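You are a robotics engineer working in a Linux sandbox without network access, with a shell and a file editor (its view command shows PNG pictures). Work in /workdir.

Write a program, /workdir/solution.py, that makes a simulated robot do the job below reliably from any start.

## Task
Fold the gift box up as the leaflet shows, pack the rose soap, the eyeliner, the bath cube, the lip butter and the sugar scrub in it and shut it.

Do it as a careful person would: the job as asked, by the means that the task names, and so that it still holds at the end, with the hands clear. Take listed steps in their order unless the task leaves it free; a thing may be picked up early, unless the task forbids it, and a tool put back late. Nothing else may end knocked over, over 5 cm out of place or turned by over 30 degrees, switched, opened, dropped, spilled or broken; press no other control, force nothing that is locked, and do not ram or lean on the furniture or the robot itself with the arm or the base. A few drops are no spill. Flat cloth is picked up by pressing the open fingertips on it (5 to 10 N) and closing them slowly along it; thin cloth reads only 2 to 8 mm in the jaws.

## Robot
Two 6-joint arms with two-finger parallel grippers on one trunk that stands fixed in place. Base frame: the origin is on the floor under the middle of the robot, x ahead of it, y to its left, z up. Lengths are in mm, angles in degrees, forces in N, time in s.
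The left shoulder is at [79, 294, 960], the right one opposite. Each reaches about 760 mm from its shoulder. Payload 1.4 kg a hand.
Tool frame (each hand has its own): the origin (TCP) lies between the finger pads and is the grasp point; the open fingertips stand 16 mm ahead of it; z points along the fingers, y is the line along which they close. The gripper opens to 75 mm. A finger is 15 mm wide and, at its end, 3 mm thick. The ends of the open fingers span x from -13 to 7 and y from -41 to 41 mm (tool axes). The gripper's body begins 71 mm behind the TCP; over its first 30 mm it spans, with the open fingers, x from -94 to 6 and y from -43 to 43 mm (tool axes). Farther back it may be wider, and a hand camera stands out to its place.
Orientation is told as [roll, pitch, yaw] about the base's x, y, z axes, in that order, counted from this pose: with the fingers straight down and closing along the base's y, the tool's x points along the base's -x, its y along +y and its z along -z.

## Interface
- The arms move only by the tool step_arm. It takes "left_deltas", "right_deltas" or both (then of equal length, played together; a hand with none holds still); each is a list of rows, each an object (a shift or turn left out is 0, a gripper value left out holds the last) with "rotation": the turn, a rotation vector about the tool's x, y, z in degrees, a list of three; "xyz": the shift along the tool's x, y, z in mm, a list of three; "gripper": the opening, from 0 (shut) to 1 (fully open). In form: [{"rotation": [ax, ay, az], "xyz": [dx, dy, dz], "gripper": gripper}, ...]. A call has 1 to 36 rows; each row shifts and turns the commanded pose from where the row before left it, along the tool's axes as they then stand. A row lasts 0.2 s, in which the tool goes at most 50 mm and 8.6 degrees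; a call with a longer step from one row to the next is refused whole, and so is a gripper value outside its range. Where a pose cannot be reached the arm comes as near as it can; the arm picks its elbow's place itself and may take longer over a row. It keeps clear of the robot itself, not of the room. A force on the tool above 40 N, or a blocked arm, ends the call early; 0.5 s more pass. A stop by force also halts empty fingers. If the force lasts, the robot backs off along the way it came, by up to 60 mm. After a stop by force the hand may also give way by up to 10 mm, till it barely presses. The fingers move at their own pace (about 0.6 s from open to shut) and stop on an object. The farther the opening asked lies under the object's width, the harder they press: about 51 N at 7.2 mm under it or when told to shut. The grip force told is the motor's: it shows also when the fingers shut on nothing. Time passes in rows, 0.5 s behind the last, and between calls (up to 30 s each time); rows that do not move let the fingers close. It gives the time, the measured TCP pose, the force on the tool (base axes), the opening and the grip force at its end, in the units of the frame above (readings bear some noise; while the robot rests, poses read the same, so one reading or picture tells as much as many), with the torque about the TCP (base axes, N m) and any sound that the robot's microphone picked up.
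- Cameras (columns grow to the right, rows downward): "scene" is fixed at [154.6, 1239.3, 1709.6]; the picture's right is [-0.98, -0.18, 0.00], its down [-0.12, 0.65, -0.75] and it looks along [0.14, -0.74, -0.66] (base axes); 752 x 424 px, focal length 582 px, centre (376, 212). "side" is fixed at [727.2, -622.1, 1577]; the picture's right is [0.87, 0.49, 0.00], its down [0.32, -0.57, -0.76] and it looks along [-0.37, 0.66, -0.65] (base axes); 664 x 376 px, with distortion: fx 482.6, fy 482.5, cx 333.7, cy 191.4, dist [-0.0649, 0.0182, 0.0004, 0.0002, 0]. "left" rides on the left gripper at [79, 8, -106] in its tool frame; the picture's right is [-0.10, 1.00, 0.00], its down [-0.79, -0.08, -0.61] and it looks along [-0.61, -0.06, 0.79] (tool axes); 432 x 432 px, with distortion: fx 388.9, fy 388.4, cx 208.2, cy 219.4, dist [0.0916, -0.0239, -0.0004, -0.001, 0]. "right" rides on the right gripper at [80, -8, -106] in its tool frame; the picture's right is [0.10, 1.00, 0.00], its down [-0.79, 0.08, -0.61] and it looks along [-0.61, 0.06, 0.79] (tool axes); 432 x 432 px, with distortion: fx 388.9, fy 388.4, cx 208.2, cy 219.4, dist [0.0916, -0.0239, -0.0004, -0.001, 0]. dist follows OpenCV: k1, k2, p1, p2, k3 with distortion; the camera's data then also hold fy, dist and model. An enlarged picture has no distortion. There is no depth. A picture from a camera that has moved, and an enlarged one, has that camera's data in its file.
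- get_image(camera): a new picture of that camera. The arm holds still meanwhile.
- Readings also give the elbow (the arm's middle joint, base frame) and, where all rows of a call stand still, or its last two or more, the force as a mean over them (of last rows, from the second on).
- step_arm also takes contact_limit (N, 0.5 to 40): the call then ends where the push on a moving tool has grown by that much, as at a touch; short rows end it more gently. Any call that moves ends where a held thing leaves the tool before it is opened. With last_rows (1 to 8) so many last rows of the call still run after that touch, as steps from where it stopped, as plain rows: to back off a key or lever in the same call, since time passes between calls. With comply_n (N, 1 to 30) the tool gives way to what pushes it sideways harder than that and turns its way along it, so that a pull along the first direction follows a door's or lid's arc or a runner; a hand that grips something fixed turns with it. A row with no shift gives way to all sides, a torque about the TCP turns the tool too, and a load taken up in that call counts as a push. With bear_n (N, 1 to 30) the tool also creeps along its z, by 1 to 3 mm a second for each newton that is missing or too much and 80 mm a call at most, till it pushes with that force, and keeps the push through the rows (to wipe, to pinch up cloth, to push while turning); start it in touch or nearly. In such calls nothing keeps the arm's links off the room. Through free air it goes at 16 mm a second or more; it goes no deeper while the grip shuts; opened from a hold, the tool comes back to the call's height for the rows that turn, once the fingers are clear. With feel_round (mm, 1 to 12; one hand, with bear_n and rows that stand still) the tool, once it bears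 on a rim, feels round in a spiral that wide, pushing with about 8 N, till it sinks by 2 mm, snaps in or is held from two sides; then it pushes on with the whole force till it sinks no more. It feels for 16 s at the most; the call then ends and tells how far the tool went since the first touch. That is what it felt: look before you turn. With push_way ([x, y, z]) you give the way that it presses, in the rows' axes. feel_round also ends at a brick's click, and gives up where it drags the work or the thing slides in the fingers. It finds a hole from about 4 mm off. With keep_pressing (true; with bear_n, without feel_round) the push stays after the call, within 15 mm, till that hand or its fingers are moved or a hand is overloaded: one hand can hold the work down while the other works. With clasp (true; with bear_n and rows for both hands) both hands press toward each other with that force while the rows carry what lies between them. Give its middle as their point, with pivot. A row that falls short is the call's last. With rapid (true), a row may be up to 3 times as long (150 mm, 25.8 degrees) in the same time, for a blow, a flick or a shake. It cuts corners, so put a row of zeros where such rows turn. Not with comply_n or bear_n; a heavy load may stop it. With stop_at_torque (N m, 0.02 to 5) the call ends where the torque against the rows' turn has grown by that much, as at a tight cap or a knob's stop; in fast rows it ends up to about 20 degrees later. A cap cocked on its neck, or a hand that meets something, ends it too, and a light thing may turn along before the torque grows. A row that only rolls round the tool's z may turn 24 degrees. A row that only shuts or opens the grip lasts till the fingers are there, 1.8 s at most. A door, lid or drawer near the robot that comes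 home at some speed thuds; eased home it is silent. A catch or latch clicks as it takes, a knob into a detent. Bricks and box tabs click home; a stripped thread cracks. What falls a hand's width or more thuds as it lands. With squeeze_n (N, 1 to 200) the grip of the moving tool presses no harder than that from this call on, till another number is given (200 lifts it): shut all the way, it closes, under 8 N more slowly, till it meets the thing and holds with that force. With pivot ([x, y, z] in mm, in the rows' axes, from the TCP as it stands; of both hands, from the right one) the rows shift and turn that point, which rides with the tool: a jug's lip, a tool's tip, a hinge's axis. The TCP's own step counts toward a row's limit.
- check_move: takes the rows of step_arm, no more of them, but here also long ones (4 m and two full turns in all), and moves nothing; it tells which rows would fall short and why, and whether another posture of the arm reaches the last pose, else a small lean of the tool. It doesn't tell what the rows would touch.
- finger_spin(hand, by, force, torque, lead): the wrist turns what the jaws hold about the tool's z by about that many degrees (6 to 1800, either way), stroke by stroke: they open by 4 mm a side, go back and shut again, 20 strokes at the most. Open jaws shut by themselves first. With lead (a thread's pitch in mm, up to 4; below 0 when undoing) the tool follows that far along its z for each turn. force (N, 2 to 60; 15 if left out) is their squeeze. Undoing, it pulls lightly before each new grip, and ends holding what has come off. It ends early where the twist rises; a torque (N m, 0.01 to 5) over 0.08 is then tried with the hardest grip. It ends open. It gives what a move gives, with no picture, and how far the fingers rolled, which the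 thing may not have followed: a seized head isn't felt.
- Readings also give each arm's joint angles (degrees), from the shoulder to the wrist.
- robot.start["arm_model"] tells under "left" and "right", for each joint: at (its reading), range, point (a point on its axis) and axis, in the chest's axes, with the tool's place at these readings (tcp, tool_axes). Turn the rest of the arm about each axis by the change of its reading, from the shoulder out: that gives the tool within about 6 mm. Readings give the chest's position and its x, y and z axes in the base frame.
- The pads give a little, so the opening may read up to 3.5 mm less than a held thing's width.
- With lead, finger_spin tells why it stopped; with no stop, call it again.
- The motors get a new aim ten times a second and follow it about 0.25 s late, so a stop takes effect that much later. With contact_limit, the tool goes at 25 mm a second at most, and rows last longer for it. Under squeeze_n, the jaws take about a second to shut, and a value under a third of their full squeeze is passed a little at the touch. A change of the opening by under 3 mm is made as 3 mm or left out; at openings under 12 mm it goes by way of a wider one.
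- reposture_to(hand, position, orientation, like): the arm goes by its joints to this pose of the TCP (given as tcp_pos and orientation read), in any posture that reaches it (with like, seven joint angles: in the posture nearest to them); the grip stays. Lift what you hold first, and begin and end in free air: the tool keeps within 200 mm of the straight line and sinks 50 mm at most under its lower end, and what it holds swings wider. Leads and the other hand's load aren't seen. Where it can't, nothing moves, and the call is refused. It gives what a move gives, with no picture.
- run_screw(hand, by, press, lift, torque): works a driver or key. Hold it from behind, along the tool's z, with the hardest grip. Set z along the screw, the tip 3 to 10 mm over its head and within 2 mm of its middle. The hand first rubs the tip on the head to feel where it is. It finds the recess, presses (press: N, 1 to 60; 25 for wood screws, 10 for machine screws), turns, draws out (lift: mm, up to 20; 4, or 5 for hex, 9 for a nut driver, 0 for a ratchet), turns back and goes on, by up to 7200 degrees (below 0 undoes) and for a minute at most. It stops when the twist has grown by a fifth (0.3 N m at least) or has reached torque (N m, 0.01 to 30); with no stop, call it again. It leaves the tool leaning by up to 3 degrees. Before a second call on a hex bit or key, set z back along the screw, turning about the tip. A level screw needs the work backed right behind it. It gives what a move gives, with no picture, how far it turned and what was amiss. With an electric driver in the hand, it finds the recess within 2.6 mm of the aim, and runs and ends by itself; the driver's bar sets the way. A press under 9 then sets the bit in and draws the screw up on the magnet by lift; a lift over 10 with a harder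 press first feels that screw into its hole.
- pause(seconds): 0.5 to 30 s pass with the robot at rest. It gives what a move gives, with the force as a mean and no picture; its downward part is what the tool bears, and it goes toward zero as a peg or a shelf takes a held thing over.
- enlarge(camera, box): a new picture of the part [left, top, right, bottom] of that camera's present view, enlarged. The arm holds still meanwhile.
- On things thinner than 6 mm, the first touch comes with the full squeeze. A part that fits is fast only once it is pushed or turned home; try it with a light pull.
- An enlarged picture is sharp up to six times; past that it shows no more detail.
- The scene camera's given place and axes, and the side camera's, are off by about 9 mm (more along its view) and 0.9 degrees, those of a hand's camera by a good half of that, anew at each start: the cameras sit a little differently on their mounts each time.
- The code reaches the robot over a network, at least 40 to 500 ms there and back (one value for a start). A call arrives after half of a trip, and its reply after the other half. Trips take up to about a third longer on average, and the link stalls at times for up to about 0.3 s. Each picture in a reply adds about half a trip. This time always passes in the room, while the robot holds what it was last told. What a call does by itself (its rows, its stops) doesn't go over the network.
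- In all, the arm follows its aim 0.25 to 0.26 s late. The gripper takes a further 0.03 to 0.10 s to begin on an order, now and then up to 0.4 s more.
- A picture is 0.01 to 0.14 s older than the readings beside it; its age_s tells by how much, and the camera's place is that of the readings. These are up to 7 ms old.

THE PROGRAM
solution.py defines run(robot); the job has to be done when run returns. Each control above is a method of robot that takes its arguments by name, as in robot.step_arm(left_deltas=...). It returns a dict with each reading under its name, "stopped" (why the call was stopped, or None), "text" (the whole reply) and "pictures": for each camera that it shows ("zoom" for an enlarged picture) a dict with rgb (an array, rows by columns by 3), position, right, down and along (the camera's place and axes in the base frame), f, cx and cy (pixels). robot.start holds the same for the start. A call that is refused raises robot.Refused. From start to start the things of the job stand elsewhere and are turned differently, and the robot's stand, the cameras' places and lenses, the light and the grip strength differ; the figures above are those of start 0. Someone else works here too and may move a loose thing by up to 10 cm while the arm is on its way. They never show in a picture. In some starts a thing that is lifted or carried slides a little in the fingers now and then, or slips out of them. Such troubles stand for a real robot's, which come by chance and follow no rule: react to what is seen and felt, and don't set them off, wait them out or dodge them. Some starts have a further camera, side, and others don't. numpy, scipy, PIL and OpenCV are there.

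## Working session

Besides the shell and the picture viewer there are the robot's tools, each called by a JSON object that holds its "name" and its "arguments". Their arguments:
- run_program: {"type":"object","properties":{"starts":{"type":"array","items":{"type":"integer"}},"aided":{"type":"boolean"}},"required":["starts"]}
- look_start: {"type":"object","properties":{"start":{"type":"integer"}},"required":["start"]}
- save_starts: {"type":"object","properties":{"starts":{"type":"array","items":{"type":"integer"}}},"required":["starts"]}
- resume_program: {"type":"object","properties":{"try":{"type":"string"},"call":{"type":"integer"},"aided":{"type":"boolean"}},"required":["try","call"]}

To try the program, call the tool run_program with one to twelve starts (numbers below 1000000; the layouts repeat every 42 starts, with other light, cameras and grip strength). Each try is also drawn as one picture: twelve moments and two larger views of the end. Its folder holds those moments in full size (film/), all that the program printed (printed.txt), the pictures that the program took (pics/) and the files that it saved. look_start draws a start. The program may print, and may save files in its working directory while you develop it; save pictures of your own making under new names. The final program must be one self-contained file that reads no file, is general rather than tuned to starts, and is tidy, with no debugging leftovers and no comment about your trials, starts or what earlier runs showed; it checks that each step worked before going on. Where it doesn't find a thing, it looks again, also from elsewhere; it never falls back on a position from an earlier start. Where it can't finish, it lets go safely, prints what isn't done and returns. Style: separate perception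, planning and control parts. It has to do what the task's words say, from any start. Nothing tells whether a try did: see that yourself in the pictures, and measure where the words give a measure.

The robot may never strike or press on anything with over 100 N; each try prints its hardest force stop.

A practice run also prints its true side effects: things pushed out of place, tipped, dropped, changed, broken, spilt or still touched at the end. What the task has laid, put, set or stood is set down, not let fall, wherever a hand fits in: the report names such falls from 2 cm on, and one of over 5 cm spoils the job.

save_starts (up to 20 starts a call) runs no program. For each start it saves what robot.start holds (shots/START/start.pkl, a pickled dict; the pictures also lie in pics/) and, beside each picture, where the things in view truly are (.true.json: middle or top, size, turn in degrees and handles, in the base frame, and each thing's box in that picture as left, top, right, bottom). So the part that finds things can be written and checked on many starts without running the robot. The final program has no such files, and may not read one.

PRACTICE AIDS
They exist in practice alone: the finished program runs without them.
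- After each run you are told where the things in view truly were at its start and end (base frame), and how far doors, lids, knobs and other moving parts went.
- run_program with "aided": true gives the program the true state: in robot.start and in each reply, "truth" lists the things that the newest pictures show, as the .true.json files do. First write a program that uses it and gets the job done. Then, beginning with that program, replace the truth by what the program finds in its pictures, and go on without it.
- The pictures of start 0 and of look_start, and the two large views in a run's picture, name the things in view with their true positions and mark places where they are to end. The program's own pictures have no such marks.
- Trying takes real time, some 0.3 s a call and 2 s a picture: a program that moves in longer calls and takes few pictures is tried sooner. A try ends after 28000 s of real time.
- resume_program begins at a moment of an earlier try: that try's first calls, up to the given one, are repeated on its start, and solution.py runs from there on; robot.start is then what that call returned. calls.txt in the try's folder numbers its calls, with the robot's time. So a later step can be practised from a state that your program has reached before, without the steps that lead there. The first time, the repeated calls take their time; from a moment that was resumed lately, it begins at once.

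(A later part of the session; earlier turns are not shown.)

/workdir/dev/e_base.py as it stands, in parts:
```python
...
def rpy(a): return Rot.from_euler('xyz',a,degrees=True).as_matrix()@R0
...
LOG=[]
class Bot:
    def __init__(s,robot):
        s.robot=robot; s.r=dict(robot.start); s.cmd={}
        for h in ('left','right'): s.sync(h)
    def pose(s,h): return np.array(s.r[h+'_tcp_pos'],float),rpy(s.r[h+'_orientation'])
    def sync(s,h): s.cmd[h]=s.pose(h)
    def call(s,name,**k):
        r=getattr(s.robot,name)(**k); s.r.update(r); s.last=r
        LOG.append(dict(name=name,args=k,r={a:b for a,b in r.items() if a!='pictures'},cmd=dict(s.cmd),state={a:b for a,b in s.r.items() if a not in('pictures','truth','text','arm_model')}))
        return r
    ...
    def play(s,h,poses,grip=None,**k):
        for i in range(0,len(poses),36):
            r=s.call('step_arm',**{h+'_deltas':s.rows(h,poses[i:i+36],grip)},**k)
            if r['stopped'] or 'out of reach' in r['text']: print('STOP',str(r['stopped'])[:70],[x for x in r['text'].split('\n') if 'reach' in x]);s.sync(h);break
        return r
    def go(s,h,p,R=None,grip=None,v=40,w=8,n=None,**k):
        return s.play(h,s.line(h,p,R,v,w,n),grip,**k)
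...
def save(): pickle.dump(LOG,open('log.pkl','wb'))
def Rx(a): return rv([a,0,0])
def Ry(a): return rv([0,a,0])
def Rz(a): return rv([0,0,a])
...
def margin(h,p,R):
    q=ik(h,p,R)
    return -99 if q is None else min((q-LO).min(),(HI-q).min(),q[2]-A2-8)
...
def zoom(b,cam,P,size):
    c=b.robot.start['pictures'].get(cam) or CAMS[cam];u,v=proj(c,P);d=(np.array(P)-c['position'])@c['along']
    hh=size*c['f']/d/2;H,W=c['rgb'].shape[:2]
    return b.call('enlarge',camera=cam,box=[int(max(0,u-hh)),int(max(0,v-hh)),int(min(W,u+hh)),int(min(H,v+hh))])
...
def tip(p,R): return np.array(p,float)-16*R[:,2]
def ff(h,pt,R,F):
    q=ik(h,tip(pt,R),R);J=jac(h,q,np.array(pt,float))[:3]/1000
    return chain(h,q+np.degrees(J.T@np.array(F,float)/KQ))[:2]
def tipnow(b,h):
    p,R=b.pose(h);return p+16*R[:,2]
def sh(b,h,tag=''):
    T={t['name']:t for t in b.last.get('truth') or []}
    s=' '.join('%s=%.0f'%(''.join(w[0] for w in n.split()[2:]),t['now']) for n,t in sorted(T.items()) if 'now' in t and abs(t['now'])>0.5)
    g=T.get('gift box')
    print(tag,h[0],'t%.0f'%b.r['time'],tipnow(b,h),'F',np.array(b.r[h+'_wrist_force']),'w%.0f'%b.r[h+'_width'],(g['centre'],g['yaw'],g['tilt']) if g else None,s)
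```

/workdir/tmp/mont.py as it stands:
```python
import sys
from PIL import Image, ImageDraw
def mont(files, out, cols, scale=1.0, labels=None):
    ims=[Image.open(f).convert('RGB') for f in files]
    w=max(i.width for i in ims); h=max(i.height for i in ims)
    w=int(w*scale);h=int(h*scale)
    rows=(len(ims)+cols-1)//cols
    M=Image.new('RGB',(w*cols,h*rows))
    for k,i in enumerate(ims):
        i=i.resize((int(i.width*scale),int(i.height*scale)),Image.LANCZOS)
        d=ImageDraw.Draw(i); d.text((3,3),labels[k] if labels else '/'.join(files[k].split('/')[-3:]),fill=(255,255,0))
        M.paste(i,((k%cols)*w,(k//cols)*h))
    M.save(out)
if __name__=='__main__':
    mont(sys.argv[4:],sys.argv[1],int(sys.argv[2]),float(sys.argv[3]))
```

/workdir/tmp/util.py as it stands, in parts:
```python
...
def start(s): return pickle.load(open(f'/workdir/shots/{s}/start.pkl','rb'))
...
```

{"name": "run_program", "arguments": {"starts": [9], "aided": true}}

```text
start 9: the program ran to its end; ended at 20 s after 18 calls; force stops 0; side effects: gift is still touched; picture: runs/010_start9/film.png
truly, at the start (base frame, mm): gift box middle [464.0, 82.0, 741.0], turned 0.0 degrees; rose soap middle [637.0, -216.0, 750.0], turned -101.0 degrees; gift box inside top [464.0, 84.0, 743.0], turned 0.0 degrees; eyeliner middle [442.0, -173.0, 749.0], turned -11.0 degrees; bath cube middle [556.0, -219.0, 750.0], turned 115.0 degrees; lip butter middle [333.0, -242.0, 749.0], turned 39.0 degrees; sugar scrub middle [480.0, -273.0, 750.0], turned 32.0 degrees; gift box left side middle [355.0, 82.0, 741.0], turned to -0.0 degrees (shut 90.0, open 0.0); gift box left front ear middle [355.0, -30.0, 741.0], turned to -0.0 degrees (shut 90.0, open 0.0); gift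 box left back ear middle [356.0, 195.0, 741.0], turned to 0.0 degrees (shut 90.0, open 0.0); gift box front wall middle [463.0, -31.0, 741.0], turned to -0.0 degrees (shut 90.0, open 0.0); gift box wall top middle [463.0, -61.0, 741.0], turned to -0.0 degrees (shut 90.0, open 0.0); gift box inner wall middle [463.0, -91.0, 741.0], turned to -0.0 degrees (shut 90.0, open 0.0); gift box back wall middle [464.0, 195.0, 741.0], turned to -0.0 degrees (shut 90.0, open 0.0); gift box left lid wing middle [367.0, 307.0, 741.0], turned to 0.0 degrees (shut 90.0, open 0.0); gift box right side middle [572.0, 82.0, 741.0], turned to -0.0 degrees (shut 90.0, open 0.0)
truly, at the end (base frame, mm): gift box middle [464.0, 82.0, 741.0], turned 0.0 degrees; rose soap middle [637.0, -216.0, 750.0], turned -101.0 degrees; gift box inside top [464.0, 84.0, 743.0], turned 0.0 degrees; eyeliner middle [442.0, -173.0, 749.0], turned -11.0 degrees; bath cube middle [556.0, -219.0, 750.0], turned 115.0 degrees; lip butter middle [333.0, -242.0, 749.0], turned 39.0 degrees; sugar scrub middle [480.0, -273.0, 750.0], turned 32.0 degrees; gift box left side middle [355.0, 83.0, 741.0], turned to -0.0 degrees (shut 90.0, open 0.0); gift box front wall middle [463.0, -31.0, 741.0], turned to 0.0 degrees (shut 90.0, open 0.0); gift box right side middle [572.0, 82.0, 741.0], turned to 0.0 degrees (shut 90.0, open 0.0); gift box left back ear middle [356.0, 195.0, 742.0], turned to 0.0 degrees (shut 90.0, open 0.0); gift box wall top middle [463.0, -61.0, 742.0], turned to -0.0 degrees (shut 90.0, open 0.0); gift box right front ear middle [571.0, -31.0, 742.0], turned to 0.0 degrees (shut 90.0, open 0.0); gift box left front ear middle [355.0, -30.0, 742.0], turned to 0.0 degrees (shut 90.0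, open 0.0); gift box inner wall middle [463.0, -91.0, 742.0], turned to -0.0 degrees (shut 90.0, open 0.0); gift box back wall middle [464.0, 195.0, 741.0], turned to 0.0 degrees (shut 90.0, open 0.0)
truly, parts that move: gift box left side turns from 90 (shut) to 0 (open) degrees: -0 at the start, -0 to -0 on the way, -0 at the end; gift box left front ear turns from 90 (shut) to 0 (open) degrees: -0 at the start, -0 to -0 on the way, 0 at the end; gift box left back ear turns from 90 (shut) to 0 (open) degrees: 0 at the start, 0 to 0 on the way, 0 at the end; gift box front wall turns from 90 (shut) to 0 (open) degrees: -0 at the start, -0 to -0 on the way, 0 at the end; gift box wall top turns from 90 (shut) to 0 (open) degrees: -0 at the start, -0 to -0 on the way, -0 at the end; gift box inner wall turns from 90 (shut) to 0 (open) degrees: -0 at the start, -0 to -0 on the way, -0 at the end; gift box back wall turns from 90 (shut) to 0 (open) degrees: -0 at the start, -0 to -0 on the way, 0 at the end; gift box left lid wing turns from 90 (shut) to 0 (open) degrees: 0 at the start, 0 to 0 on the way, 0 at the end
 r t8 [486.3  44.8 735.5] F [-2.5 -1.8 26.6] w0 ([464.0, 82.0, 741.0], 0.0, 0) 
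 l t11 [326.  100.3 751. ] F [-1.7  1.1  1.1] w0 ([464.0, 82.0, 741.0], 0.0, 0) 
 l t13 [322.4  99.6 740.8] F [-2.3  0.7  7.6] w0 ([464.0, 82.0, 741.0], 0.0, 0) 
[4, 0, -4] l t13 [334.   99.9 741.9] F [-0.8 -1.2  0.9] w0 ([464.0, 82.0, 741.0], 0.0, 0) 
[7, 0, -3] l t14 [335.5 102.7 742.9] F [-4.7  0.  -1.5] w0 ([464.0, 82.0, 741.0], 0.0, 0) 
[8, 0, -2] l t15 [335.8 102.8 743.1] F [-4.4 -1.4 -2.1] w0 ([464.0, 82.0, 741.0], 0.0, 0) 
[8, 0, -1] l t16 [353.3  99.5 750.5] F [ 0.6 -0.8 -0.9] w0 ([464.0, 82.0, 741.0], 0.0, 0) 
[8, 0, 0] l t16 [357.5  98.5 752.1] F [-0.8  1.2  0.8] w0 ([464.0, 82.0, 741.0], 0.0, 0) 
[8, 0, 1] l t17 [358.4  98.4 752.9] F [ 0.2 -0.3  1. ] w0 ([464.0, 82.0, 741.0], 0.0, 0) 
[8, 0, 2] l t18 [359.6  99.2 754. ] F [ 1.  -0.6 -1.2] w0 ([464.0, 82.0, 741.0], 0.0, 0) 
[8, 0, 3] l t19 [360.6  99.8 755.2] F [ 0.3 -0.7 -0.9] w0 ([464.0, 82.0, 741.0], 0.0, 0) 
[8, 0, 5] l t20 [363.1 101.1 756.8] F [ 0.1 -0.7 -2.2] w0 ([464.0, 82.0, 741.0], 0.0, 0) 
[8, 0, 7] l t20 [365.6 100.7 759.5] F [-0.2  0.1  1.3] w0 ([464.0, 82.0, 741.0], 0.0, 0)
```

```bash
cd /workdir
cat > dev/e4.py <<'E'
def run(robot):
    b=Bot(robot)
    RH=Rx(33)@rpy([0,0,30])
    b.go('left',[200,300,950],rpy([0,0,-90]),grip=0)
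    b.go('right',tip([500,50,800],RH),RH,grip=0)
    b.go('right',tip([500,50,746],RH))
    b.go('right',*ff('right',[500,50,741.5],RH,[0,0,-8]),n=3);sh(b,'right')
    b.go('right',*ff('right',[410,50,741.5],RH,[-3,0,-8]),v=10);sh(b,'right')
    p=tipnow(b,'right')
    b.go('right',*ff('right',[p[0],p[1],741.5],RH,[0,0,-22]),n=3);sh(b,'right')
    g=[t for t in b.last['truth'] if t['name']=='gift box'][0];C=np.array(g['centre']);B=Rz(g['yaw'])
    W=lambda u,v,z:C+B@[u,v,z]+[3,0,0]
    R=B@Ry(-40)@rpy([0,0,-90])
    print(margin('left',tip(W(-160,50,-25),R),R))
    b.go('left',tip(W(-170,50,60),R),R)
    b.go('left',tip(W(-160,50,-25),R));sh(b,'left')
    b.go('left',tip(W(-122,50,-18),R),v=10);sh(b,'left')
    zoom(b,'side',[330,100,760],300)
    def arc(a,r=40): return W(-81.5-r*np.cos(np.radians(a)),50,r*np.sin(np.radians(a)))
    for a in (-10,0,10,20,40):
        b.go('left',tip(arc(a),R),v=5);sh(b,'left',a)
    b.go('left',tip(arc(0),R),v=10);sh(b,'left','rel')
    for a in (40,60,90):
        b.go('left',tip(arc(a),R),v=7);sh(b,'left',a)
    zoom(b,'side',[330,100,760],300)
    b.play('left',[(tip(arc(a),R),R) for a in(70,50,30,10)]);sh(b,'left','rel')
    b.call('pause',seconds=4);sh(b,'left')
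    save()
E
cat dev/e_base.py dev/e4.py > solution.py
```

```text
(no output)
```

{"name": "run_program", "arguments": {"starts": [9], "aided": true}}

```text
start 9: the program crashed; ended at 23 s after 21 calls; force stops 0; side effects: gift is still touched; picture: runs/011_start9/film.png
truly, at the start (base frame, mm): gift box middle [464.0, 82.0, 741.0], turned 0.0 degrees; rose soap middle [637.0, -216.0, 750.0], turned -101.0 degrees; gift box inside top [464.0, 84.0, 743.0], turned 0.0 degrees; eyeliner middle [442.0, -173.0, 749.0], turned -11.0 degrees; bath cube middle [556.0, -219.0, 750.0], turned 115.0 degrees; lip butter middle [333.0, -242.0, 749.0], turned 39.0 degrees; sugar scrub middle [480.0, -273.0, 750.0], turned 32.0 degrees; gift box left side middle [355.0, 82.0, 741.0], turned to -0.0 degrees (shut 90.0, open 0.0); gift box left front ear middle [355.0, -30.0, 741.0], turned to -0.0 degrees (shut 90.0, open 0.0); gift box left back ear middle [356.0, 195.0, 741.0], turned to 0.0 degrees (shut 90.0, open 0.0); gift box front wall middle [463.0, -31.0, 741.0], turned to -0.0 degrees (shut 90.0, open 0.0); gift box wall top middle [463.0, -61.0, 741.0], turned to -0.0 degrees (shut 90.0, open 0.0); gift box inner wall middle [463.0, -91.0, 741.0], turned to -0.0 degrees (shut 90.0, open 0.0); gift box back wall middle [464.0, 195.0, 741.0], turned to -0.0 degrees (shut 90.0, open 0.0); gift box left lid wing middle [367.0, 307.0, 741.0], turned to 0.0 degrees (shut 90.0, open 0.0); gift box right side middle [572.0, 82.0, 741.0], turned to -0.0 degrees (shut 90.0, open 0.0)
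truly, at the end (base frame, mm): gift box middle [403.0, 92.0, 741.0], turned -7.0 degrees; rose soap middle [637.0, -216.0, 750.0], turned -101.0 degrees; gift box inside top [404.0, 93.0, 743.0], turned -7.0 degrees; eyeliner middle [442.0, -173.0, 749.0], turned -11.0 degrees; bath cube middle [556.0, -219.0, 750.0], turned 115.0 degrees; lip butter middle [333.0, -242.0, 749.0], turned 39.0 degrees; sugar scrub middle [480.0, -273.0, 750.0], turned 32.0 degrees; gift box front wall middle [390.0, -21.0, 742.0], turned to 0.0 degrees (shut 90.0, open 0.0); gift box right side middle [511.0, 79.0, 742.0], turned to 0.0 degrees (shut 90.0, open 0.0); gift box wall top middle [387.0, -51.0, 742.0], turned to 0.0 degrees (shut 90.0, open 0.0); gift box right front ear middle [497.0, -33.0, 742.0], turned to 0.0 degrees (shut 90.0, open 0.0); gift box left back ear middle [309.0, 216.0, 742.0], turned to 0.0 degrees (shut 90.0, open 0.0); gift box left side middle [296.0, 104.0, 742.0], turned to 0.0 degrees (shut 90.0, open 0.0); gift box inner wall middle [383.0, -80.0, 742.0], turned to 0.0 degrees (shut 90.0, open 0.0); gift box left front ear middle [283.0, -7.0, 742.0], turned to 0.0 degrees (shut 90.0, open 0.0); gift box back wall middle [417.0, 204.0, 741.0], turned to 0.0 degrees (shut 90.0, open 0.0)
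truly, parts that move: gift box left side turns from 90 (shut) to 0 (open) degrees: -0 at the start, -0 to -0 on the way, 0 at the end; gift box left front ear turns from 90 (shut) to 0 (open) degrees: -0 at the start, -0 to -0 on the way, 0 at the end; gift box left back ear turns from 90 (shut) to 0 (open) degrees: 0 at the start, 0 to 0 on the way, 0 at the end; gift box front wall turns from 90 (shut) to 0 (open) degrees: -0 at the start, -0 to -0 on the way, 0 at the end; gift box wall top turns from 90 (shut) to 0 (open) degrees: -0 at the start, -0 to -0 on the way, 0 at the end; gift box inner wall turns from 90 (shut) to 0 (open) degrees: -0 at the start, -0 to -0 on the way, 0 at the end; gift box back wall turns from 90 (shut) to 0 (open) degrees: -0 at the start, -0 to -0 on the way, 0 at the end; gift box left lid wing turns from 90 (shut) to 0 (open) degrees: 0 at the start, 0 to 0 on the way, 0 at the end
w 1 (row 1: the arm would meet the robot's body; short by 5.0 mm and 0.0 degrees)"]
10 l t18 [238.8 178.5 816.1] F [-0.4  0.2  0.4] w0 ([403.0, 92.0, 741.0], -7.0, 0) 
STOP None ["left hand out of reach, approached as far as the arm can: row 1 (row 1: the arm would meet the robot's body; short by 5.0 mm and 0.0 degrees)"]
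20 l t18 [238.8 178.5 816.1] F [-0.1 -0.4  0.3] w0 ([403.0, 92.0, 741.0], -7.0, 0) 
STOP None ["left hand out of reach, approached as far as the arm can: row 1 (row 1: the arm would meet the robot's body; short by 5.0 mm and 0.0 degrees)"]
40 l t19 [238.8 178.5 816.1] F [-0.8  0.3  1.5] w0 ([403.0, 92.0, 741.0], -7.0, 0) 
STOP None ["left hand out of reach, approached as far as the arm can: row 1 (row 1: the arm would meet the robot's body; short by 9.0 mm and 0.0 degrees)"]
rel l t20 [238.8 178.5 816.1] F [-1.1 -0.4  0.5] w0 ([403.0, 92.0, 741.0], -7.0, 0) 
STOP None ["left hand out of reach, approached as far as the arm can: row 1 (row 1: the arm would meet the robot's body; short by 7.0 mm and 0.0 degrees)"]
40 l t21 [238.8 178.5 816.1] F [0.5 0.4 0.4] w0 ([403.0, 92.0, 741.0], -7.0, 0) 
STOP None ["left hand out of reach, approached as far as the arm can: row 1 (row 1: the arm would meet the robot's body; short by 7.0 mm and 0.0 degrees)"]
60 l t22 [238.8 178.5 816.1] F [-0.1  0.4  0.4] w0 ([403.0, 92.0, 741.0], -7.0, 0) 
STOP None ["left hand out of reach, approached as far as the arm can: row 2 (row 2: the arm would meet the robot's body; short by 7.0 mm and 0.0 degrees)"]
90 l t22 [245.1 178.1 813.9] F [-1.   0.4  0.6] w0 ([403.0, 92.0, 741.0], -7.0, 0) 
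Traceback (most recent call last):
  File "solution.py", line 145, in run
    b.play('left',[(tip(arc(a),R),R) for a in(70,50,30,10)]);sh(b,'left','rel')
    ~~~~~~^^^^^^^^^^^^^^^^^^^^^^^^^^^^^^^^^^^^^^^^^^^^^^^^^^
  File "solution.py", line 34, in play
    r=s.call('step_arm',**{h+'_deltas':s.rows(h,poses[i:i+36],grip)},**k)
  File "solution.py", line 17, in call
    r=getattr(s.robot,name)(**k); s.r.update(r); s.last=r
Refused: row 1 steps farther than a row can; nothing moved
```

```bash
cd /workdir; d=$(ls -d runs/* | tail -1); python3 tmp/mont.py tmp/m.png 3 0.9 $(ls $d/pics/*.png | tail -n +5)
```

```text
(no output)
```

View /workdir/tmp/m.png

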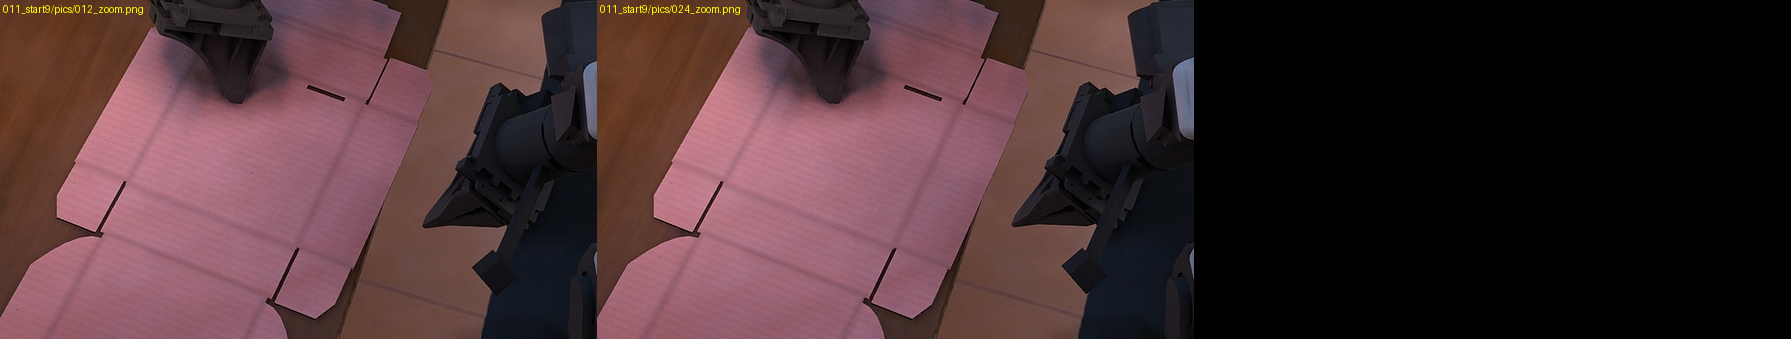

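```bash
cd /workdir
cat > dev/e4.py <<'E'
def run(robot):
    b=Bot(robot)
    g=[t for t in robot.start['truth'] if t['name']=='gift box'][0];C=np.array(g['centre']);B=Rz(g['yaw'])
    W=lambda u,v,z:C+B@[u,v,z]
    RH=Rz(45)@Ry(-45)@rpy([0,0,0])
    b.go('left',[260,300,950],rpy([0,0,-90]),grip=0)
    P=W(10,-72,0)
    print(margin('right',tip(P,RH),RH))
    b.go('right',tip(P+[0,0,60],RH),RH,grip=0)
    b.go('right',tip(P+[0,0,4],RH))
    b.go('right',*ff('right',P,RH,[0,0,-15]),n=5);sh(b,'right')
    R=B@Ry(-35)@rpy([0,0,-90])
    b.go('left',tip(W(-165,50,60),R),R)
    b.go('left',tip(W(-160,50,-20),R));sh(b,'left')
    b.go('left',tip(W(-124,50,-18),R),v=10);sh(b,'left')
    zoom(b,'scene',W(-80,0,0),300)
    def arc(a,r=42): return W(-81.5-r*np.cos(np.radians(a)),50,r*np.sin(np.radians(a)))
    def sweep(a,c): b.play('left',[(tip(arc(x),R),R) for x in np.linspace(a,c,max(2,int(abs(a-c)/10)+1))[1:]]);sh(b,'left',c)
    a0=-20
    for a in (-10,0,10,-20,30,-20,60,90,10):
        sweep(a0,a);a0=a
        if a==90: zoom(b,'scene',W(-80,0,0),300)
    b.call('pause',seconds=4);sh(b,'left')
    save()
E
cat dev/e_base.py dev/e4.py > solution.py
```

```text
(no output)
```

{"name": "run_program", "arguments": {"starts": [38], "aided": true}}

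```text
start 38: the program ran to its end; ended at 32 s after 19 calls; force stops 2, the hardest at 49 N; side effects: none; picture: runs/012_start38/film.png
truly, at the start (base frame, mm): gift box middle [498.0, 166.0, 741.0], turned -8.0 degrees; rose soap middle [410.0, -244.0, 750.0], turned -8.0 degrees; gift box inside top [498.0, 168.0, 743.0], turned -8.0 degrees; eyeliner middle [572.0, -225.0, 749.0], turned 40.0 degrees; bath cube middle [409.0, -76.0, 750.0], turned 108.0 degrees; lip butter middle [512.0, -98.0, 749.0], turned -171.0 degrees; sugar scrub middle [686.0, -267.0, 750.0], turned 19.0 degrees; gift box left front ear middle [375.0, 70.0, 741.0], turned to -0.0 degrees (shut 90.0, open 0.0); gift box left side middle [391.0, 182.0, 741.0], turned to -0.0 degrees (shut 90.0, open 0.0); gift box front wall middle [482.0, 54.0, 741.0], turned to -0.0 degrees (shut 90.0, open 0.0); gift box wall top middle [478.0, 25.0, 741.0], turned to -0.0 degrees (shut 90.0, open 0.0); gift box left back ear middle [407.0, 293.0, 741.0], turned to 0.0 degrees (shut 90.0, open 0.0); gift box inner wall middle [473.0, -4.0, 741.0], turned to -0.0 degrees (shut 90.0, open 0.0); gift box back wall middle [514.0, 278.0, 741.0], turned to -0.0 degrees (shut 90.0, open 0.0); gift box right front ear middle [589.0, 40.0, 741.0], turned to -0.0 degrees (shut 90.0, open 0.0); gift box right side middle [605.0, 151.0, 741.0], turned to -0.0 degrees (shut 90.0, open 0.0)
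truly, at the end (base frame, mm): gift box middle [509.0, 164.0, 742.0], turned -10.0 degrees; rose soap middle [410.0, -244.0, 750.0], turned -8.0 degrees; gift box inside top [509.0, 166.0, 743.0], turned -10.0 degrees; eyeliner middle [572.0, -225.0, 749.0], turned 40.0 degrees; bath cube middle [409.0, -76.0, 750.0], turned 108.0 degrees; lip butter middle [512.0, -98.0, 749.0], turned -171.0 degrees; sugar scrub middle [686.0, -267.0, 750.0], turned 19.0 degrees; gift box front wall middle [488.0, 53.0, 742.0], turned to 0.0 degrees (shut 90.0, open 0.0); gift box left side middle [402.0, 183.0, 742.0], turned to 0.0 degrees (shut 90.0, open 0.0); gift box wall top middle [483.0, 23.0, 742.0], turned to -0.0 degrees (shut 90.0, open 0.0); gift box left back ear middle [422.0, 294.0, 742.0], turned to 0.1 degrees (shut 90.0, open 0.0); gift box inner wall middle [478.0, -6.0, 742.0], turned to -0.0 degrees (shut 90.0, open 0.0); gift box right front ear middle [595.0, 34.0, 742.0], turned to 0.0 degrees (shut 90.0, open 0.0); gift box left front ear middle [382.0, 73.0, 742.0], turned to 0.0 degrees (shut 90.0, open 0.0); gift box right side middle [615.0, 145.0, 742.0], turned to 0.0 degrees (shut 90.0, open 0.0); gift box back wall middle [529.0, 275.0, 741.0], turned to -0.0 degrees (shut 90.0, open 0.0)
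truly, parts that move: gift box left front ear turns from 90 (shut) to 0 (open) degrees: -0 at the start, -0 to -0 on the way, 0 at the end; gift box left side turns from 90 (shut) to 0 (open) degrees: -0 at the start, -0 to -0 on the way, 0 at the end; gift box front wall turns from 90 (shut) to 0 (open) degrees: -0 at the start, -0 to -0 on the way, 0 at the end; gift box wall top turns from 90 (shut) to 0 (open) degrees: -0 at the start, -0 to -0 on the way, -0 at the end; gift box left back ear turns from 90 (shut) to 0 (open) degrees: 0 at the start, 0 to 0.1 on the way, 0.1 at the end; gift box inner wall turns from 90 (shut) to 0 (open) degrees: -0 at the start, -0 to -0 on the way, -0 at the end; gift box back wall turns from 90 (shut) to 0 (open) degrees: -0 at the start, -0 to -0 on the way, -0 at the end; gift box right front ear turns from 90 (shut) to 0 (open) degrees: -0 at the start, -0 to -0 on the way, 0 at the end
61.958880152957164
 r t10 [502.1  97.3 743.6] F [-0.8 -0.2 13.1] w0 ([499.0, 167.0, 741.0], -8.0, 0) 
 l t12 [345.6 238.7 721.5] F [-0.2 -0.5  2.3] w0 ([499.0, 167.0, 741.0], -8.0, 0) 
STOP stopped in row 4 (left hand): the force on the tool passed its limit a []
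 l t14 [364.9 235.9 717.8] F [-0.7  0.2  1.4] w0 ([499.0, 167.0, 742.0], -8.0, 0) 
-10 l t15 [368.  236.6 723.5] F [-3.8 -0.4 -5. ] w0 ([499.0, 167.0, 741.0], -8.0, 0) 
0 l t16 [367.9 236.7 730.7] F [-2.4 -1.1 -4.8] w0 ([499.0, 167.0, 741.0], -8.0, 0) 
10 l t17 [379.4 233.4 746. ] F [-0.7 -0.7 -1.5] w0 ([499.0, 167.0, 741.0], -8.0, 0) 
-20 l t18 [398.1 232.4 739.7] F [-6.3  0.2 11.9] w0 ([509.0, 164.0, 742.0], -10.0, 0) 
30 l t20 [390.5 231.5 764.7] F [ 0.1 -0.2 -1.5] w0 ([509.0, 164.0, 742.0], -10.0, 0) 
STOP stopped in row 5 (left hand): the force on the tool passed its limit a []
-20 l t22 [386.4 233.2 738.8] F [-3.7 -2.1  0.7] w0 ([509.0, 164.0, 742.0], -10.0, 0) 
60 l t24 [401.7 229.6 778.2] F [-1.   1.1 -2.4] w0 ([509.0, 164.0, 742.0], -10.0, 0) 
90 l t25 [422.5 226.1 785. ] F [-2.1 -0.4  0.5] w0 ([509.0, 164.0, 742.0], -10.0, 0) 
10 l t27 [382.2 231.5 749.7] F [1.2 0.4 1.9] w0 ([509.0, 164.0, 742.0], -10.0, 0) 
 l t32 [382.2 231.5 749.7] F [-0.3  1.   1.9] w0 ([509.0, 164.0, 742.0], -10.0, 0)
```

```bash
cd /workdir; d=$(ls -d runs/* | tail -1); python3 tmp/mont.py tmp/m.png 3 0.9 $(ls $d/pics/*.png | tail -n +5)
```

```text
(no output)
```

View /workdir/tmp/m.png

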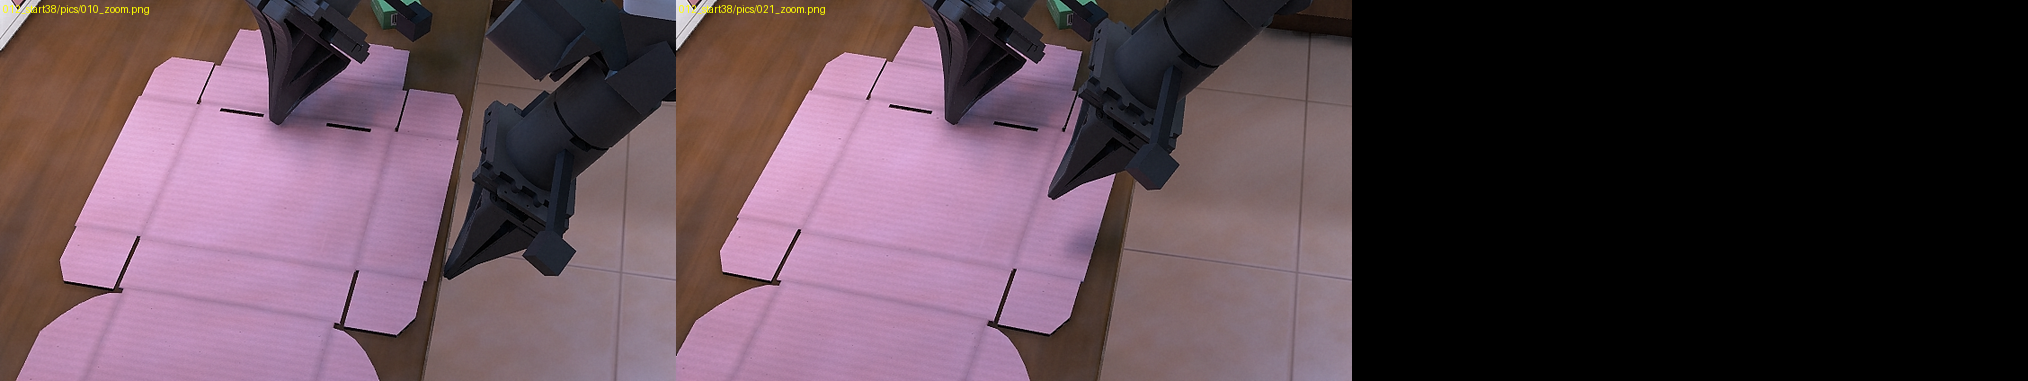

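```bash
cd /workdir; cat > dev/e4.py <<'E'
def box(b):
    g=[t for t in b.r['truth'] if t['name']=='gift box'][0];C=np.array(g['centre']);B=Rz(g['yaw'])
    return (lambda u,v,z:C+B@[u,v,z]),B
def run(robot):
    b=Bot(robot)
    W,B=box(b)
    RH=Rz(45)@Ry(-45)@rpy([0,0,0])
    b.go('left',[300,300,900],rpy([0,0,-90]),grip=0)
    R=rpy([0,0,-90])
    P=W(0,60,1)
    b.go('left',tip(P+[0,0,5],R),R)
    b.go('left',*ff('left',P,R,[0,0,-7]),n=2)
    b.go('left',*ff('left',P+[-40,0,0],R,[-3,0,-7]),v=10);sh(b,'left')
    b.go('left',tip(P+[-40,0,40],R),R)
    W,B=box(b)
    R=B@Ry(-35)@rpy([0,0,-90])
    b.go('left',tip(W(-165,40,60),R),R)
    P=W(10,-60,0)
    b.go('right',tip(P+[0,0,60],RH),RH,grip=0)
    b.go('right',tip(P+[0,0,4],RH))
    b.go('right',*ff('right',P,RH,[0,0,-15]),n=5);sh(b,'right')
    b.go('left',tip(W(-160,40,-20),R));sh(b,'left')
    b.go('left',tip(W(-122,40,-18),R),v=10);sh(b,'left')
    zoom(b,'scene',W(-80,0,0),300)
    def arc(a,r=42): return W(-81.5-r*np.cos(np.radians(a)),40,r*np.sin(np.radians(a)))
    def sweep(a,c): b.play('left',[(tip(arc(x),R),R) for x in np.linspace(a,c,max(2,int(abs(a-c)/10)+1))[1:]]);sh(b,'left',c)
    a0=-20
    for a in (-10,0,10,-20,30,-15,60,90,10):
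        sweep(a0,a);a0=a
        if a==90: zoom(b,'scene',W(-80,0,0),300)
    b.call('pause',seconds=4);sh(b,'left')
    save()
E
cat dev/e_base.py dev/e4.py > solution.py
```

```text
(no output)
```

{"name": "run_program", "arguments": {"starts": [38], "aided": true}}

```text
start 38: the program ran to its end; ended at 37 s after 23 calls; force stops 0; side effects: gift is still touched; picture: runs/013_start38/film.png
truly, at the start (base frame, mm): gift box middle [498.0, 166.0, 741.0], turned -8.0 degrees; rose soap middle [410.0, -244.0, 750.0], turned -8.0 degrees; gift box inside top [498.0, 168.0, 743.0], turned -8.0 degrees; eyeliner middle [572.0, -225.0, 749.0], turned 40.0 degrees; bath cube middle [409.0, -76.0, 750.0], turned 108.0 degrees; lip butter middle [512.0, -98.0, 749.0], turned -171.0 degrees; sugar scrub middle [686.0, -267.0, 750.0], turned 19.0 degrees; gift box left front ear middle [375.0, 70.0, 741.0], turned to -0.0 degrees (shut 90.0, open 0.0); gift box left side middle [391.0, 182.0, 741.0], turned to -0.0 degrees (shut 90.0, open 0.0); gift box front wall middle [482.0, 54.0, 741.0], turned to -0.0 degrees (shut 90.0, open 0.0); gift box wall top middle [478.0, 25.0, 741.0], turned to -0.0 degrees (shut 90.0, open 0.0); gift box left back ear middle [407.0, 293.0, 741.0], turned to 0.0 degrees (shut 90.0, open 0.0); gift box inner wall middle [473.0, -4.0, 741.0], turned to -0.0 degrees (shut 90.0, open 0.0); gift box back wall middle [514.0, 278.0, 741.0], turned to -0.0 degrees (shut 90.0, open 0.0); gift box right front ear middle [589.0, 40.0, 741.0], turned to -0.0 degrees (shut 90.0, open 0.0); gift box right side middle [605.0, 151.0, 741.0], turned to -0.0 degrees (shut 90.0, open 0.0)
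truly, at the end (base frame, mm): gift box middle [483.0, 163.0, 741.0], turned -12.0 degrees; gift box inside top [483.0, 165.0, 743.0], turned -12.0 degrees; eyeliner middle [572.0, -225.0, 749.0], turned 40.0 degrees; bath cube middle [409.0, -76.0, 750.0], turned 108.0 degrees; lip butter middle [512.0, -98.0, 749.0], turned -171.0 degrees; sugar scrub middle [686.0, -267.0, 750.0], turned 19.0 degrees; gift box front wall middle [460.0, 52.0, 742.0], turned to 0.0 degrees (shut 90.0, open 0.0); gift box left side middle [377.0, 185.0, 741.0], turned to -0.0 degrees (shut 90.0, open 0.0); gift box wall top middle [454.0, 23.0, 742.0], turned to -0.0 degrees (shut 90.0, open 0.0); gift box left back ear middle [400.0, 295.0, 742.0], turned to 0.1 degrees (shut 90.0, open 0.0); gift box inner wall middle [449.0, -6.0, 742.0], turned to -0.0 degrees (shut 90.0, open 0.0); gift box right front ear middle [566.0, 31.0, 742.0], turned to 0.0 degrees (shut 90.0, open 0.0); gift box left front ear middle [355.0, 75.0, 742.0], turned to 0.3 degrees (shut 90.0, open 0.0); gift box right side middle [589.0, 142.0, 742.0], turned to 0.0 degrees (shut 90.0, open 0.0); gift box back wall middle [506.0, 274.0, 741.0], turned to 0.0 degrees (shut 90.0, open 0.0); gift box left lid wing middle [433.0, 403.0, 742.0], turned to 0.0 degrees (shut 90.0, open 0.0)
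truly, parts that move: gift box left front ear turns from 90 (shut) to 0 (open) degrees: -0 at the start, -0 to 0.3 on the way, 0.3 at the end; gift box left side turns from 90 (shut) to 0 (open) degrees: -0 at the start, -0 to 5.5 on the way, -0 at the end; gift box front wall turns from 90 (shut) to 0 (open) degrees: -0 at the start, -0 to -0 on the way, 0 at the end; gift box wall top turns from 90 (shut) to 0 (open) degrees: -0 at the start, -0 to -0 on the way, -0 at the end; gift box left back ear turns from 90 (shut) to 0 (open) degrees: 0 at the start, 0 to 0.1 on the way, 0.1 at the end; gift box inner wall turns from 90 (shut) to 0 (open) degrees: -0 at the start, -0 to -0 on the way, -0 at the end; gift box back wall turns from 90 (shut) to 0 (open) degrees: -0 at the start, -0 to -0 on the way, 0 at the end; gift box right front ear turns from 90 (shut) to 0 (open) degrees: -0 at the start, -0 to -0 on the way, 0 at the end
 l t8 [476.  221.3 741.6] F [ 6.1 -0.6  8.4] w0 ([475.0, 165.0, 741.0], -8.0, 0) 
 r t17 [473.1 102.7 742.8] F [-8.3 -8.6 25. ] w0 ([473.0, 166.0, 741.0], -8.0, 0) 
 l t18 [319.7 227.5 721.1] F [-0.4 -0.9  1.8] w0 ([473.0, 166.0, 741.0], -8.0, 0) 
 l t20 [355.2 222.9 722.5] F [-3.   1.3  2.1] w0 ([474.0, 166.0, 741.0], -8.0, 0) 
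-10 l t21 [353.4 223.  731.9] F [ 0.2 -1.5 -4.1] w0 ([474.0, 166.0, 741.0], -9.0, 0) ls=4
0 l t22 [351.4 222.4 739. ] F [-0.5 -0.1 -3. ] w0 ([474.0, 166.0, 741.0], -9.0, 0) ls=6
10 l t23 [353.4 221.8 746.7] F [ 0.2  0.  -2.8] w0 ([474.0, 166.0, 741.0], -9.0, 0) ls=1
-20 l t24 [369.2 223.8 739. ] F [-12.8   0.   20.2] w0 ([483.0, 163.0, 741.0], -12.0, 0) 
30 l t25 [362.4 220.6 762.6] F [-0.6  0.  -1.2] w0 ([483.0, 163.0, 741.0], -12.0, 0) 
-15 l t27 [357.2 221.2 731.7] F [-0.4  0.3  0.7] w0 ([483.0, 163.0, 741.0], -12.0, 0) 
60 l t29 [377.  218.5 778.4] F [-0.4 -0.1 -1.4] w0 ([483.0, 163.0, 741.0], -12.0, 0) 
90 l t30 [398.4 214.9 784.7] F [-0.9  0.7  1.1] w0 ([483.0, 163.0, 741.0], -12.0, 0) 
10 l t32 [356.9 220.7 748.6] F [-0.2 -0.6  1.1] w0 ([483.0, 163.0, 741.0], -12.0, 0) 
 l t37 [356.9 220.7 748.7] F [-0.3  0.3  0.8] w0 ([483.0, 163.0, 741.0], -12.0, 0)
```

```bash
cd /workdir; d=$(ls -d runs/* | tail -1); python3 tmp/mont.py tmp/m.png 3 0.9 $(ls $d/pics/*.png | tail -n +5)
```

```text
(no output)
```

View /workdir/tmp/m.png

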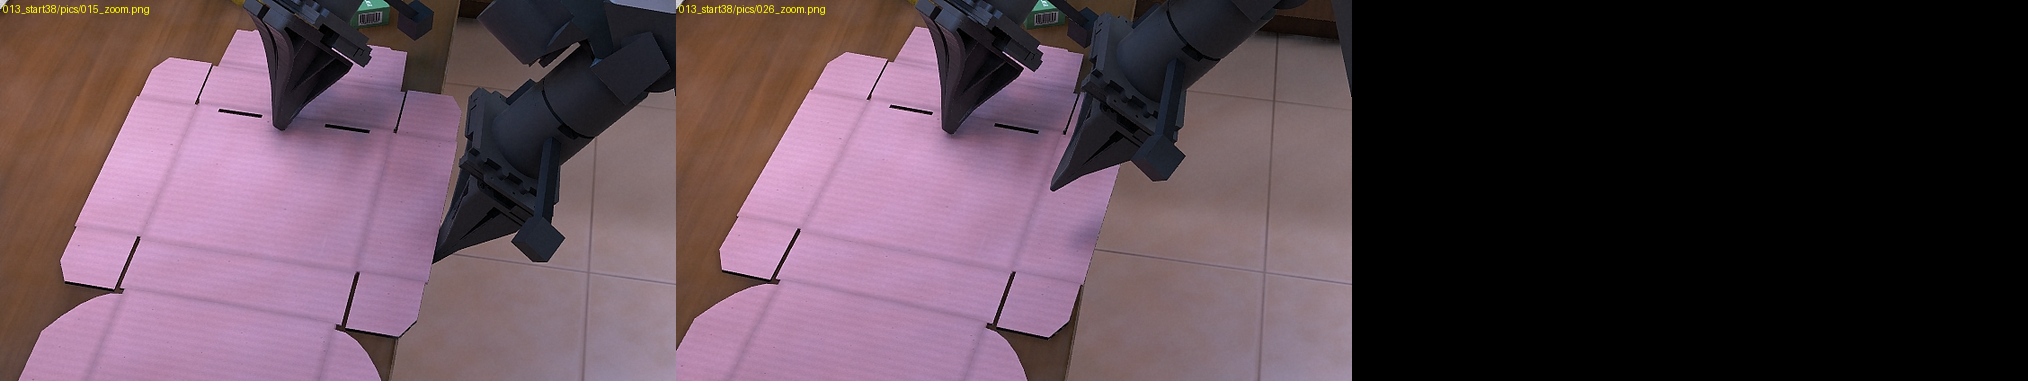

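```bash
cd /workdir; sed -n 11,14p runs/013_start38/calls.txt; cat >> dev/e_base.py <<'E'
def box(b):
    g=[t for t in b.r['truth'] if t['name']=='gift box'][0];C=np.array(g['centre']);B=Rz(g['yaw'])
    return (lambda u,v,z:C+B@[u,v,z]),B
E
python3 - <<'E'
import pickle,numpy as np
L=pickle.load(open('/workdir/runs/013_start38/log.pkl','rb'))
print([(i+1,l['name']) for i,l in enumerate(L) if l['name']!='step_arm'])
print({h:[x.round(4).tolist() for x in L[11]['cmd'][h]] for h in('left','right')})
E
```

```text
11 20.0 s step_arm
12 20.1 s enlarge
13 20.9 s step_arm
14 21.8 s step_arm
[(12, 'enlarge'), (21, 'enlarge'), (23, 'pause')]
{'left': [[348.6663, 222.8671, 737.1064], [[0.1392, 0.8112, 0.568], [0.9903, -0.114, -0.0798], [-0.0, 0.5736, -0.8192]]], 'right': [[441.2148, 71.2488, 721.3636], [[-0.5718, -0.7063, 0.4174], [-0.5696, 0.7079, 0.4177], [-0.5904, 0.0011, -0.8071]]]}
```

```bash
cd /workdir; cat > dev/mk.py <<'E'
import sys,pickle,base64,glob,re,os
src=open('/workdir/dev/e_base.py').read()
head='RESUME=None\n'
if len(sys.argv)>2:
    d=glob.glob(f'/workdir/runs/{sys.argv[2]}*')[0];n=int(sys.argv[3])
    L=pickle.load(open(d+'/log.pkl','rb'))[:n]
    s=int(re.search(r'start(\d+)',d).group(1))
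    st=pickle.load(open(f'/workdir/shots/{s}/start.pkl','rb'))
    cams={k:{a:(b if a!='rgb' else b[...,:0]) for a,b in v.items()} for k,v in st['pictures'].items()}
    head='import pickle,base64\nRESUME=pickle.loads(base64.b64decode(%r))\n'%base64.b64encode(pickle.dumps(dict(log=L,cams=cams)))
open('/workdir/solution.py','w').write(head+src+open('/workdir/dev/'+sys.argv[1]).read())
E
python3 - <<'E'
s=open('/workdir/dev/e_base.py').read()
s=s.replace("""        for h in ('left','right'): s.sync(h)
""","""        s.last=s.r
        if RESUME:
            LOG.extend(RESUME['log']);s.cams=RESUME['cams'];s.cmd=dict(LOG[-1]['cmd']);s.r={**LOG[-1]['state'],**s.r}
        else:
            s.cams=robot.start['pictures']
            for h in ('left','right'): s.sync(h)
""").replace("b.robot.start['pictures'].get(cam) or CAMS[cam]","b.cams[cam]").replace("s.sync(h);break","s.sync(h);LOG[-1]['cmd']=dict(s.cmd);break")
open('/workdir/dev/e_base.py','w').write(s)
E
cat > dev/e5.py <<'E'
def run(robot):
    b=Bot(robot)
    W,B=box(b)
    R=B@Ry(-35)@rpy([0,0,-90])
    def arc(a,r=42): return W(-81.5-r*np.cos(np.radians(a)),40,r*np.sin(np.radians(a)))
    def sweep(a,c,f=2.5): b.play('left',[ff('left',arc(x),R,B@[f,0,0]) for x in np.linspace(a,c,max(2,int(abs(a-c)/10)+1))[1:]]);sh(b,'left',c)
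    a0=-20
    for a in (-10,0,10,20,30):
        sweep(a0,a);a0=a
    sweep(30,-5,0)
    sweep(-5,60);sweep(60,75,0);sweep(75,90,0)
    zoom(b,'scene',W(-80,0,0),300)
    sweep(90,60,0);sweep(60,20,0)
    b.call('pause',seconds=4);sh(b,'left')
    sweep(20,120,0);sweep(120,30,0)
    b.call('pause',seconds=4);sh(b,'left')
    save()
E
python3 dev/mk.py e5.py 013 12
```

```text
(no output)
```

{"name": "resume_program", "arguments": {"try": "013_start38", "call": 12, "aided": true}}

```text
start 38: the program ran to its end; ended at 46 s after 16 calls; force stops 0; side effects: gift is still touched; picture: runs/014_start38/film.png
truly, at the start (base frame, mm): gift box middle [498.0, 166.0, 741.0], turned -8.0 degrees; rose soap middle [410.0, -244.0, 750.0], turned -8.0 degrees; gift box inside top [498.0, 168.0, 743.0], turned -8.0 degrees; eyeliner middle [572.0, -225.0, 749.0], turned 40.0 degrees; bath cube middle [409.0, -76.0, 750.0], turned 108.0 degrees; lip butter middle [512.0, -98.0, 749.0], turned -171.0 degrees; sugar scrub middle [686.0, -267.0, 750.0], turned 19.0 degrees; gift box left front ear middle [375.0, 70.0, 741.0], turned to -0.0 degrees (shut 90.0, open 0.0); gift box left side middle [391.0, 182.0, 741.0], turned to -0.0 degrees (shut 90.0, open 0.0); gift box front wall middle [482.0, 54.0, 741.0], turned to -0.0 degrees (shut 90.0, open 0.0); gift box wall top middle [478.0, 25.0, 741.0], turned to -0.0 degrees (shut 90.0, open 0.0); gift box left back ear middle [407.0, 293.0, 741.0], turned to 0.0 degrees (shut 90.0, open 0.0); gift box inner wall middle [473.0, -4.0, 741.0], turned to -0.0 degrees (shut 90.0, open 0.0); gift box back wall middle [514.0, 278.0, 741.0], turned to -0.0 degrees (shut 90.0, open 0.0); gift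 box right front ear middle [589.0, 40.0, 741.0], turned to -0.0 degrees (shut 90.0, open 0.0); gift box right side middle [605.0, 151.0, 741.0], turned to -0.0 degrees (shut 90.0, open 0.0)
truly, at the end (base frame, mm): gift box middle [475.0, 167.0, 741.0], turned -9.0 degrees; gift box inside top [476.0, 168.0, 743.0], turned -9.0 degrees; eyeliner middle [572.0, -225.0, 749.0], turned 40.0 degrees; bath cube middle [409.0, -76.0, 750.0], turned 108.0 degrees; lip butter middle [512.0, -98.0, 749.0], turned -171.0 degrees; sugar scrub middle [686.0, -267.0, 750.0], turned 19.0 degrees; gift box front wall middle [457.0, 55.0, 742.0], turned to 0.1 degrees (shut 90.0, open 0.0); gift box left side middle [369.0, 184.0, 741.0], turned to -0.0 degrees (shut 90.0, open 0.0); gift box wall top middle [453.0, 25.0, 742.0], turned to -0.0 degrees (shut 90.0, open 0.0); gift box left back ear middle [387.0, 295.0, 742.0], turned to 0.1 degrees (shut 90.0, open 0.0); gift box inner wall middle [448.0, -4.0, 742.0], turned to -0.0 degrees (shut 90.0, open 0.0); gift box right front ear middle [564.0, 38.0, 742.0], turned to 0.1 degrees (shut 90.0, open 0.0); gift box right side middle [582.0, 149.0, 742.0], turned to 0.0 degrees (shut 90.0, open 0.0); gift box left front ear middle [351.0, 73.0, 742.0], turned to 0.1 degrees (shut 90.0, open 0.0); gift box back wall middle [494.0, 279.0, 742.0], turned to 0.0 degrees (shut 90.0, open 0.0); gift box left lid wing middle [415.0, 404.0, 742.0], turned to 0.0 degrees (shut 90.0, open 0.0)
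truly, parts that move: gift box left front ear turns from 90 (shut) to 0 (open) degrees: -0 at the start, -0 to 0.1 on the way, 0.1 at the end; gift box left side turns from 90 (shut) to 0 (open) degrees: -0 at the start, -0.1 to 11.6 on the way, -0 at the end; gift box front wall turns from 90 (shut) to 0 (open) degrees: -0 at the start, -0 to 0.1 on the way, 0.1 at the end; gift box wall top turns from 90 (shut) to 0 (open) degrees: -0 at the start, -0 to -0 on the way, -0 at the end; gift box left back ear turns from 90 (shut) to 0 (open) degrees: 0 at the start, 0 to 0.1 on the way, 0.1 at the end; gift box inner wall turns from 90 (shut) to 0 (open) degrees: -0 at the start, -0 to -0 on the way, -0 at the end; gift box back wall turns from 90 (shut) to 0 (open) degrees: -0 at the start, -0.2 to -0 on the way, 0 at the end; gift box right front ear turns from 90 (shut) to 0 (open) degrees: -0 at the start, -0 to 0.1 on the way, 0.1 at the end
-10 l t21 [356.1 223.2 731.7] F [-1.8 -0.4 -6. ] w0 ([474.0, 166.0, 742.0], -9.0, 0) ls=8
0 l t22 [354.7 223.4 738.5] F [ 0.8 -0.6 -5. ] w0 ([474.0, 166.0, 742.0], -9.0, 0) ls=10
10 l t23 [353.6 223.6 745.2] F [-1.   0.2 -6.8] w0 ([475.0, 167.0, 742.0], -9.0, 0) ls=12
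20 l t23 [361.3 220.1 756.1] F [ 0.7  0.8 -1.2] w0 ([475.0, 167.0, 741.0], -9.0, 0) 
30 l t24 [369.1 217.7 766.6] F [ 0.7  0.7 -3. ] w0 ([475.0, 167.0, 741.0], -9.0, 0) 
-5 l t26 [358.4 223.  740.2] F [-8.3 -1.5 13.1] w0 ([475.0, 167.0, 741.0], -9.0, 0) 
60 l t27 [384.1 216.9 782.7] F [-1.   0.1 -0.2] w0 ([475.0, 167.0, 741.0], -9.0, 0) 
75 l t28 [388.3 218.2 782.5] F [-1.6  0.1  0.7] w0 ([475.0, 167.0, 741.0], -9.0, 0) 
90 l t29 [398.8 216.6 784.4] F [-1.1  0.   0.3] w0 ([475.0, 167.0, 741.0], -9.0, 0) 
60 l t30 [377.8 219.1 777.1] F [0.9 0.  0.6] w0 ([475.0, 167.0, 741.0], -9.0, 0) 
20 l t32 [359.2 221.9 754.9] F [0.  1.3 2. ] w0 ([475.0, 167.0, 741.0], -9.0, 0) 
 l t36 [359.1 222.  754.7] F [-1.2  0.8  1.8] w0 ([475.0, 167.0, 741.0], -9.0, 0) 
120 l t39 [419.1 214.2 778.2] F [-2.   1.4  0.3] w0 ([475.0, 167.0, 741.0], -9.0, 0) 
30 l t42 [362.9 221.3 762.2] F [-0.3 -0.3  1.2] w0 ([475.0, 167.0, 741.0], -9.0, 0) 
 l t46 [362.9 221.3 762.2] F [1.4 0.2 0.4] w0 ([475.0, 167.0, 741.0], -9.0, 0)
```

```bash
cd /workdir; ls runs
```

```text
004_start3
005_start9
006_start2
007_start9
008_start9
009_start9
010_start9
011_start9
012_start38
013_start38
014_start38
```

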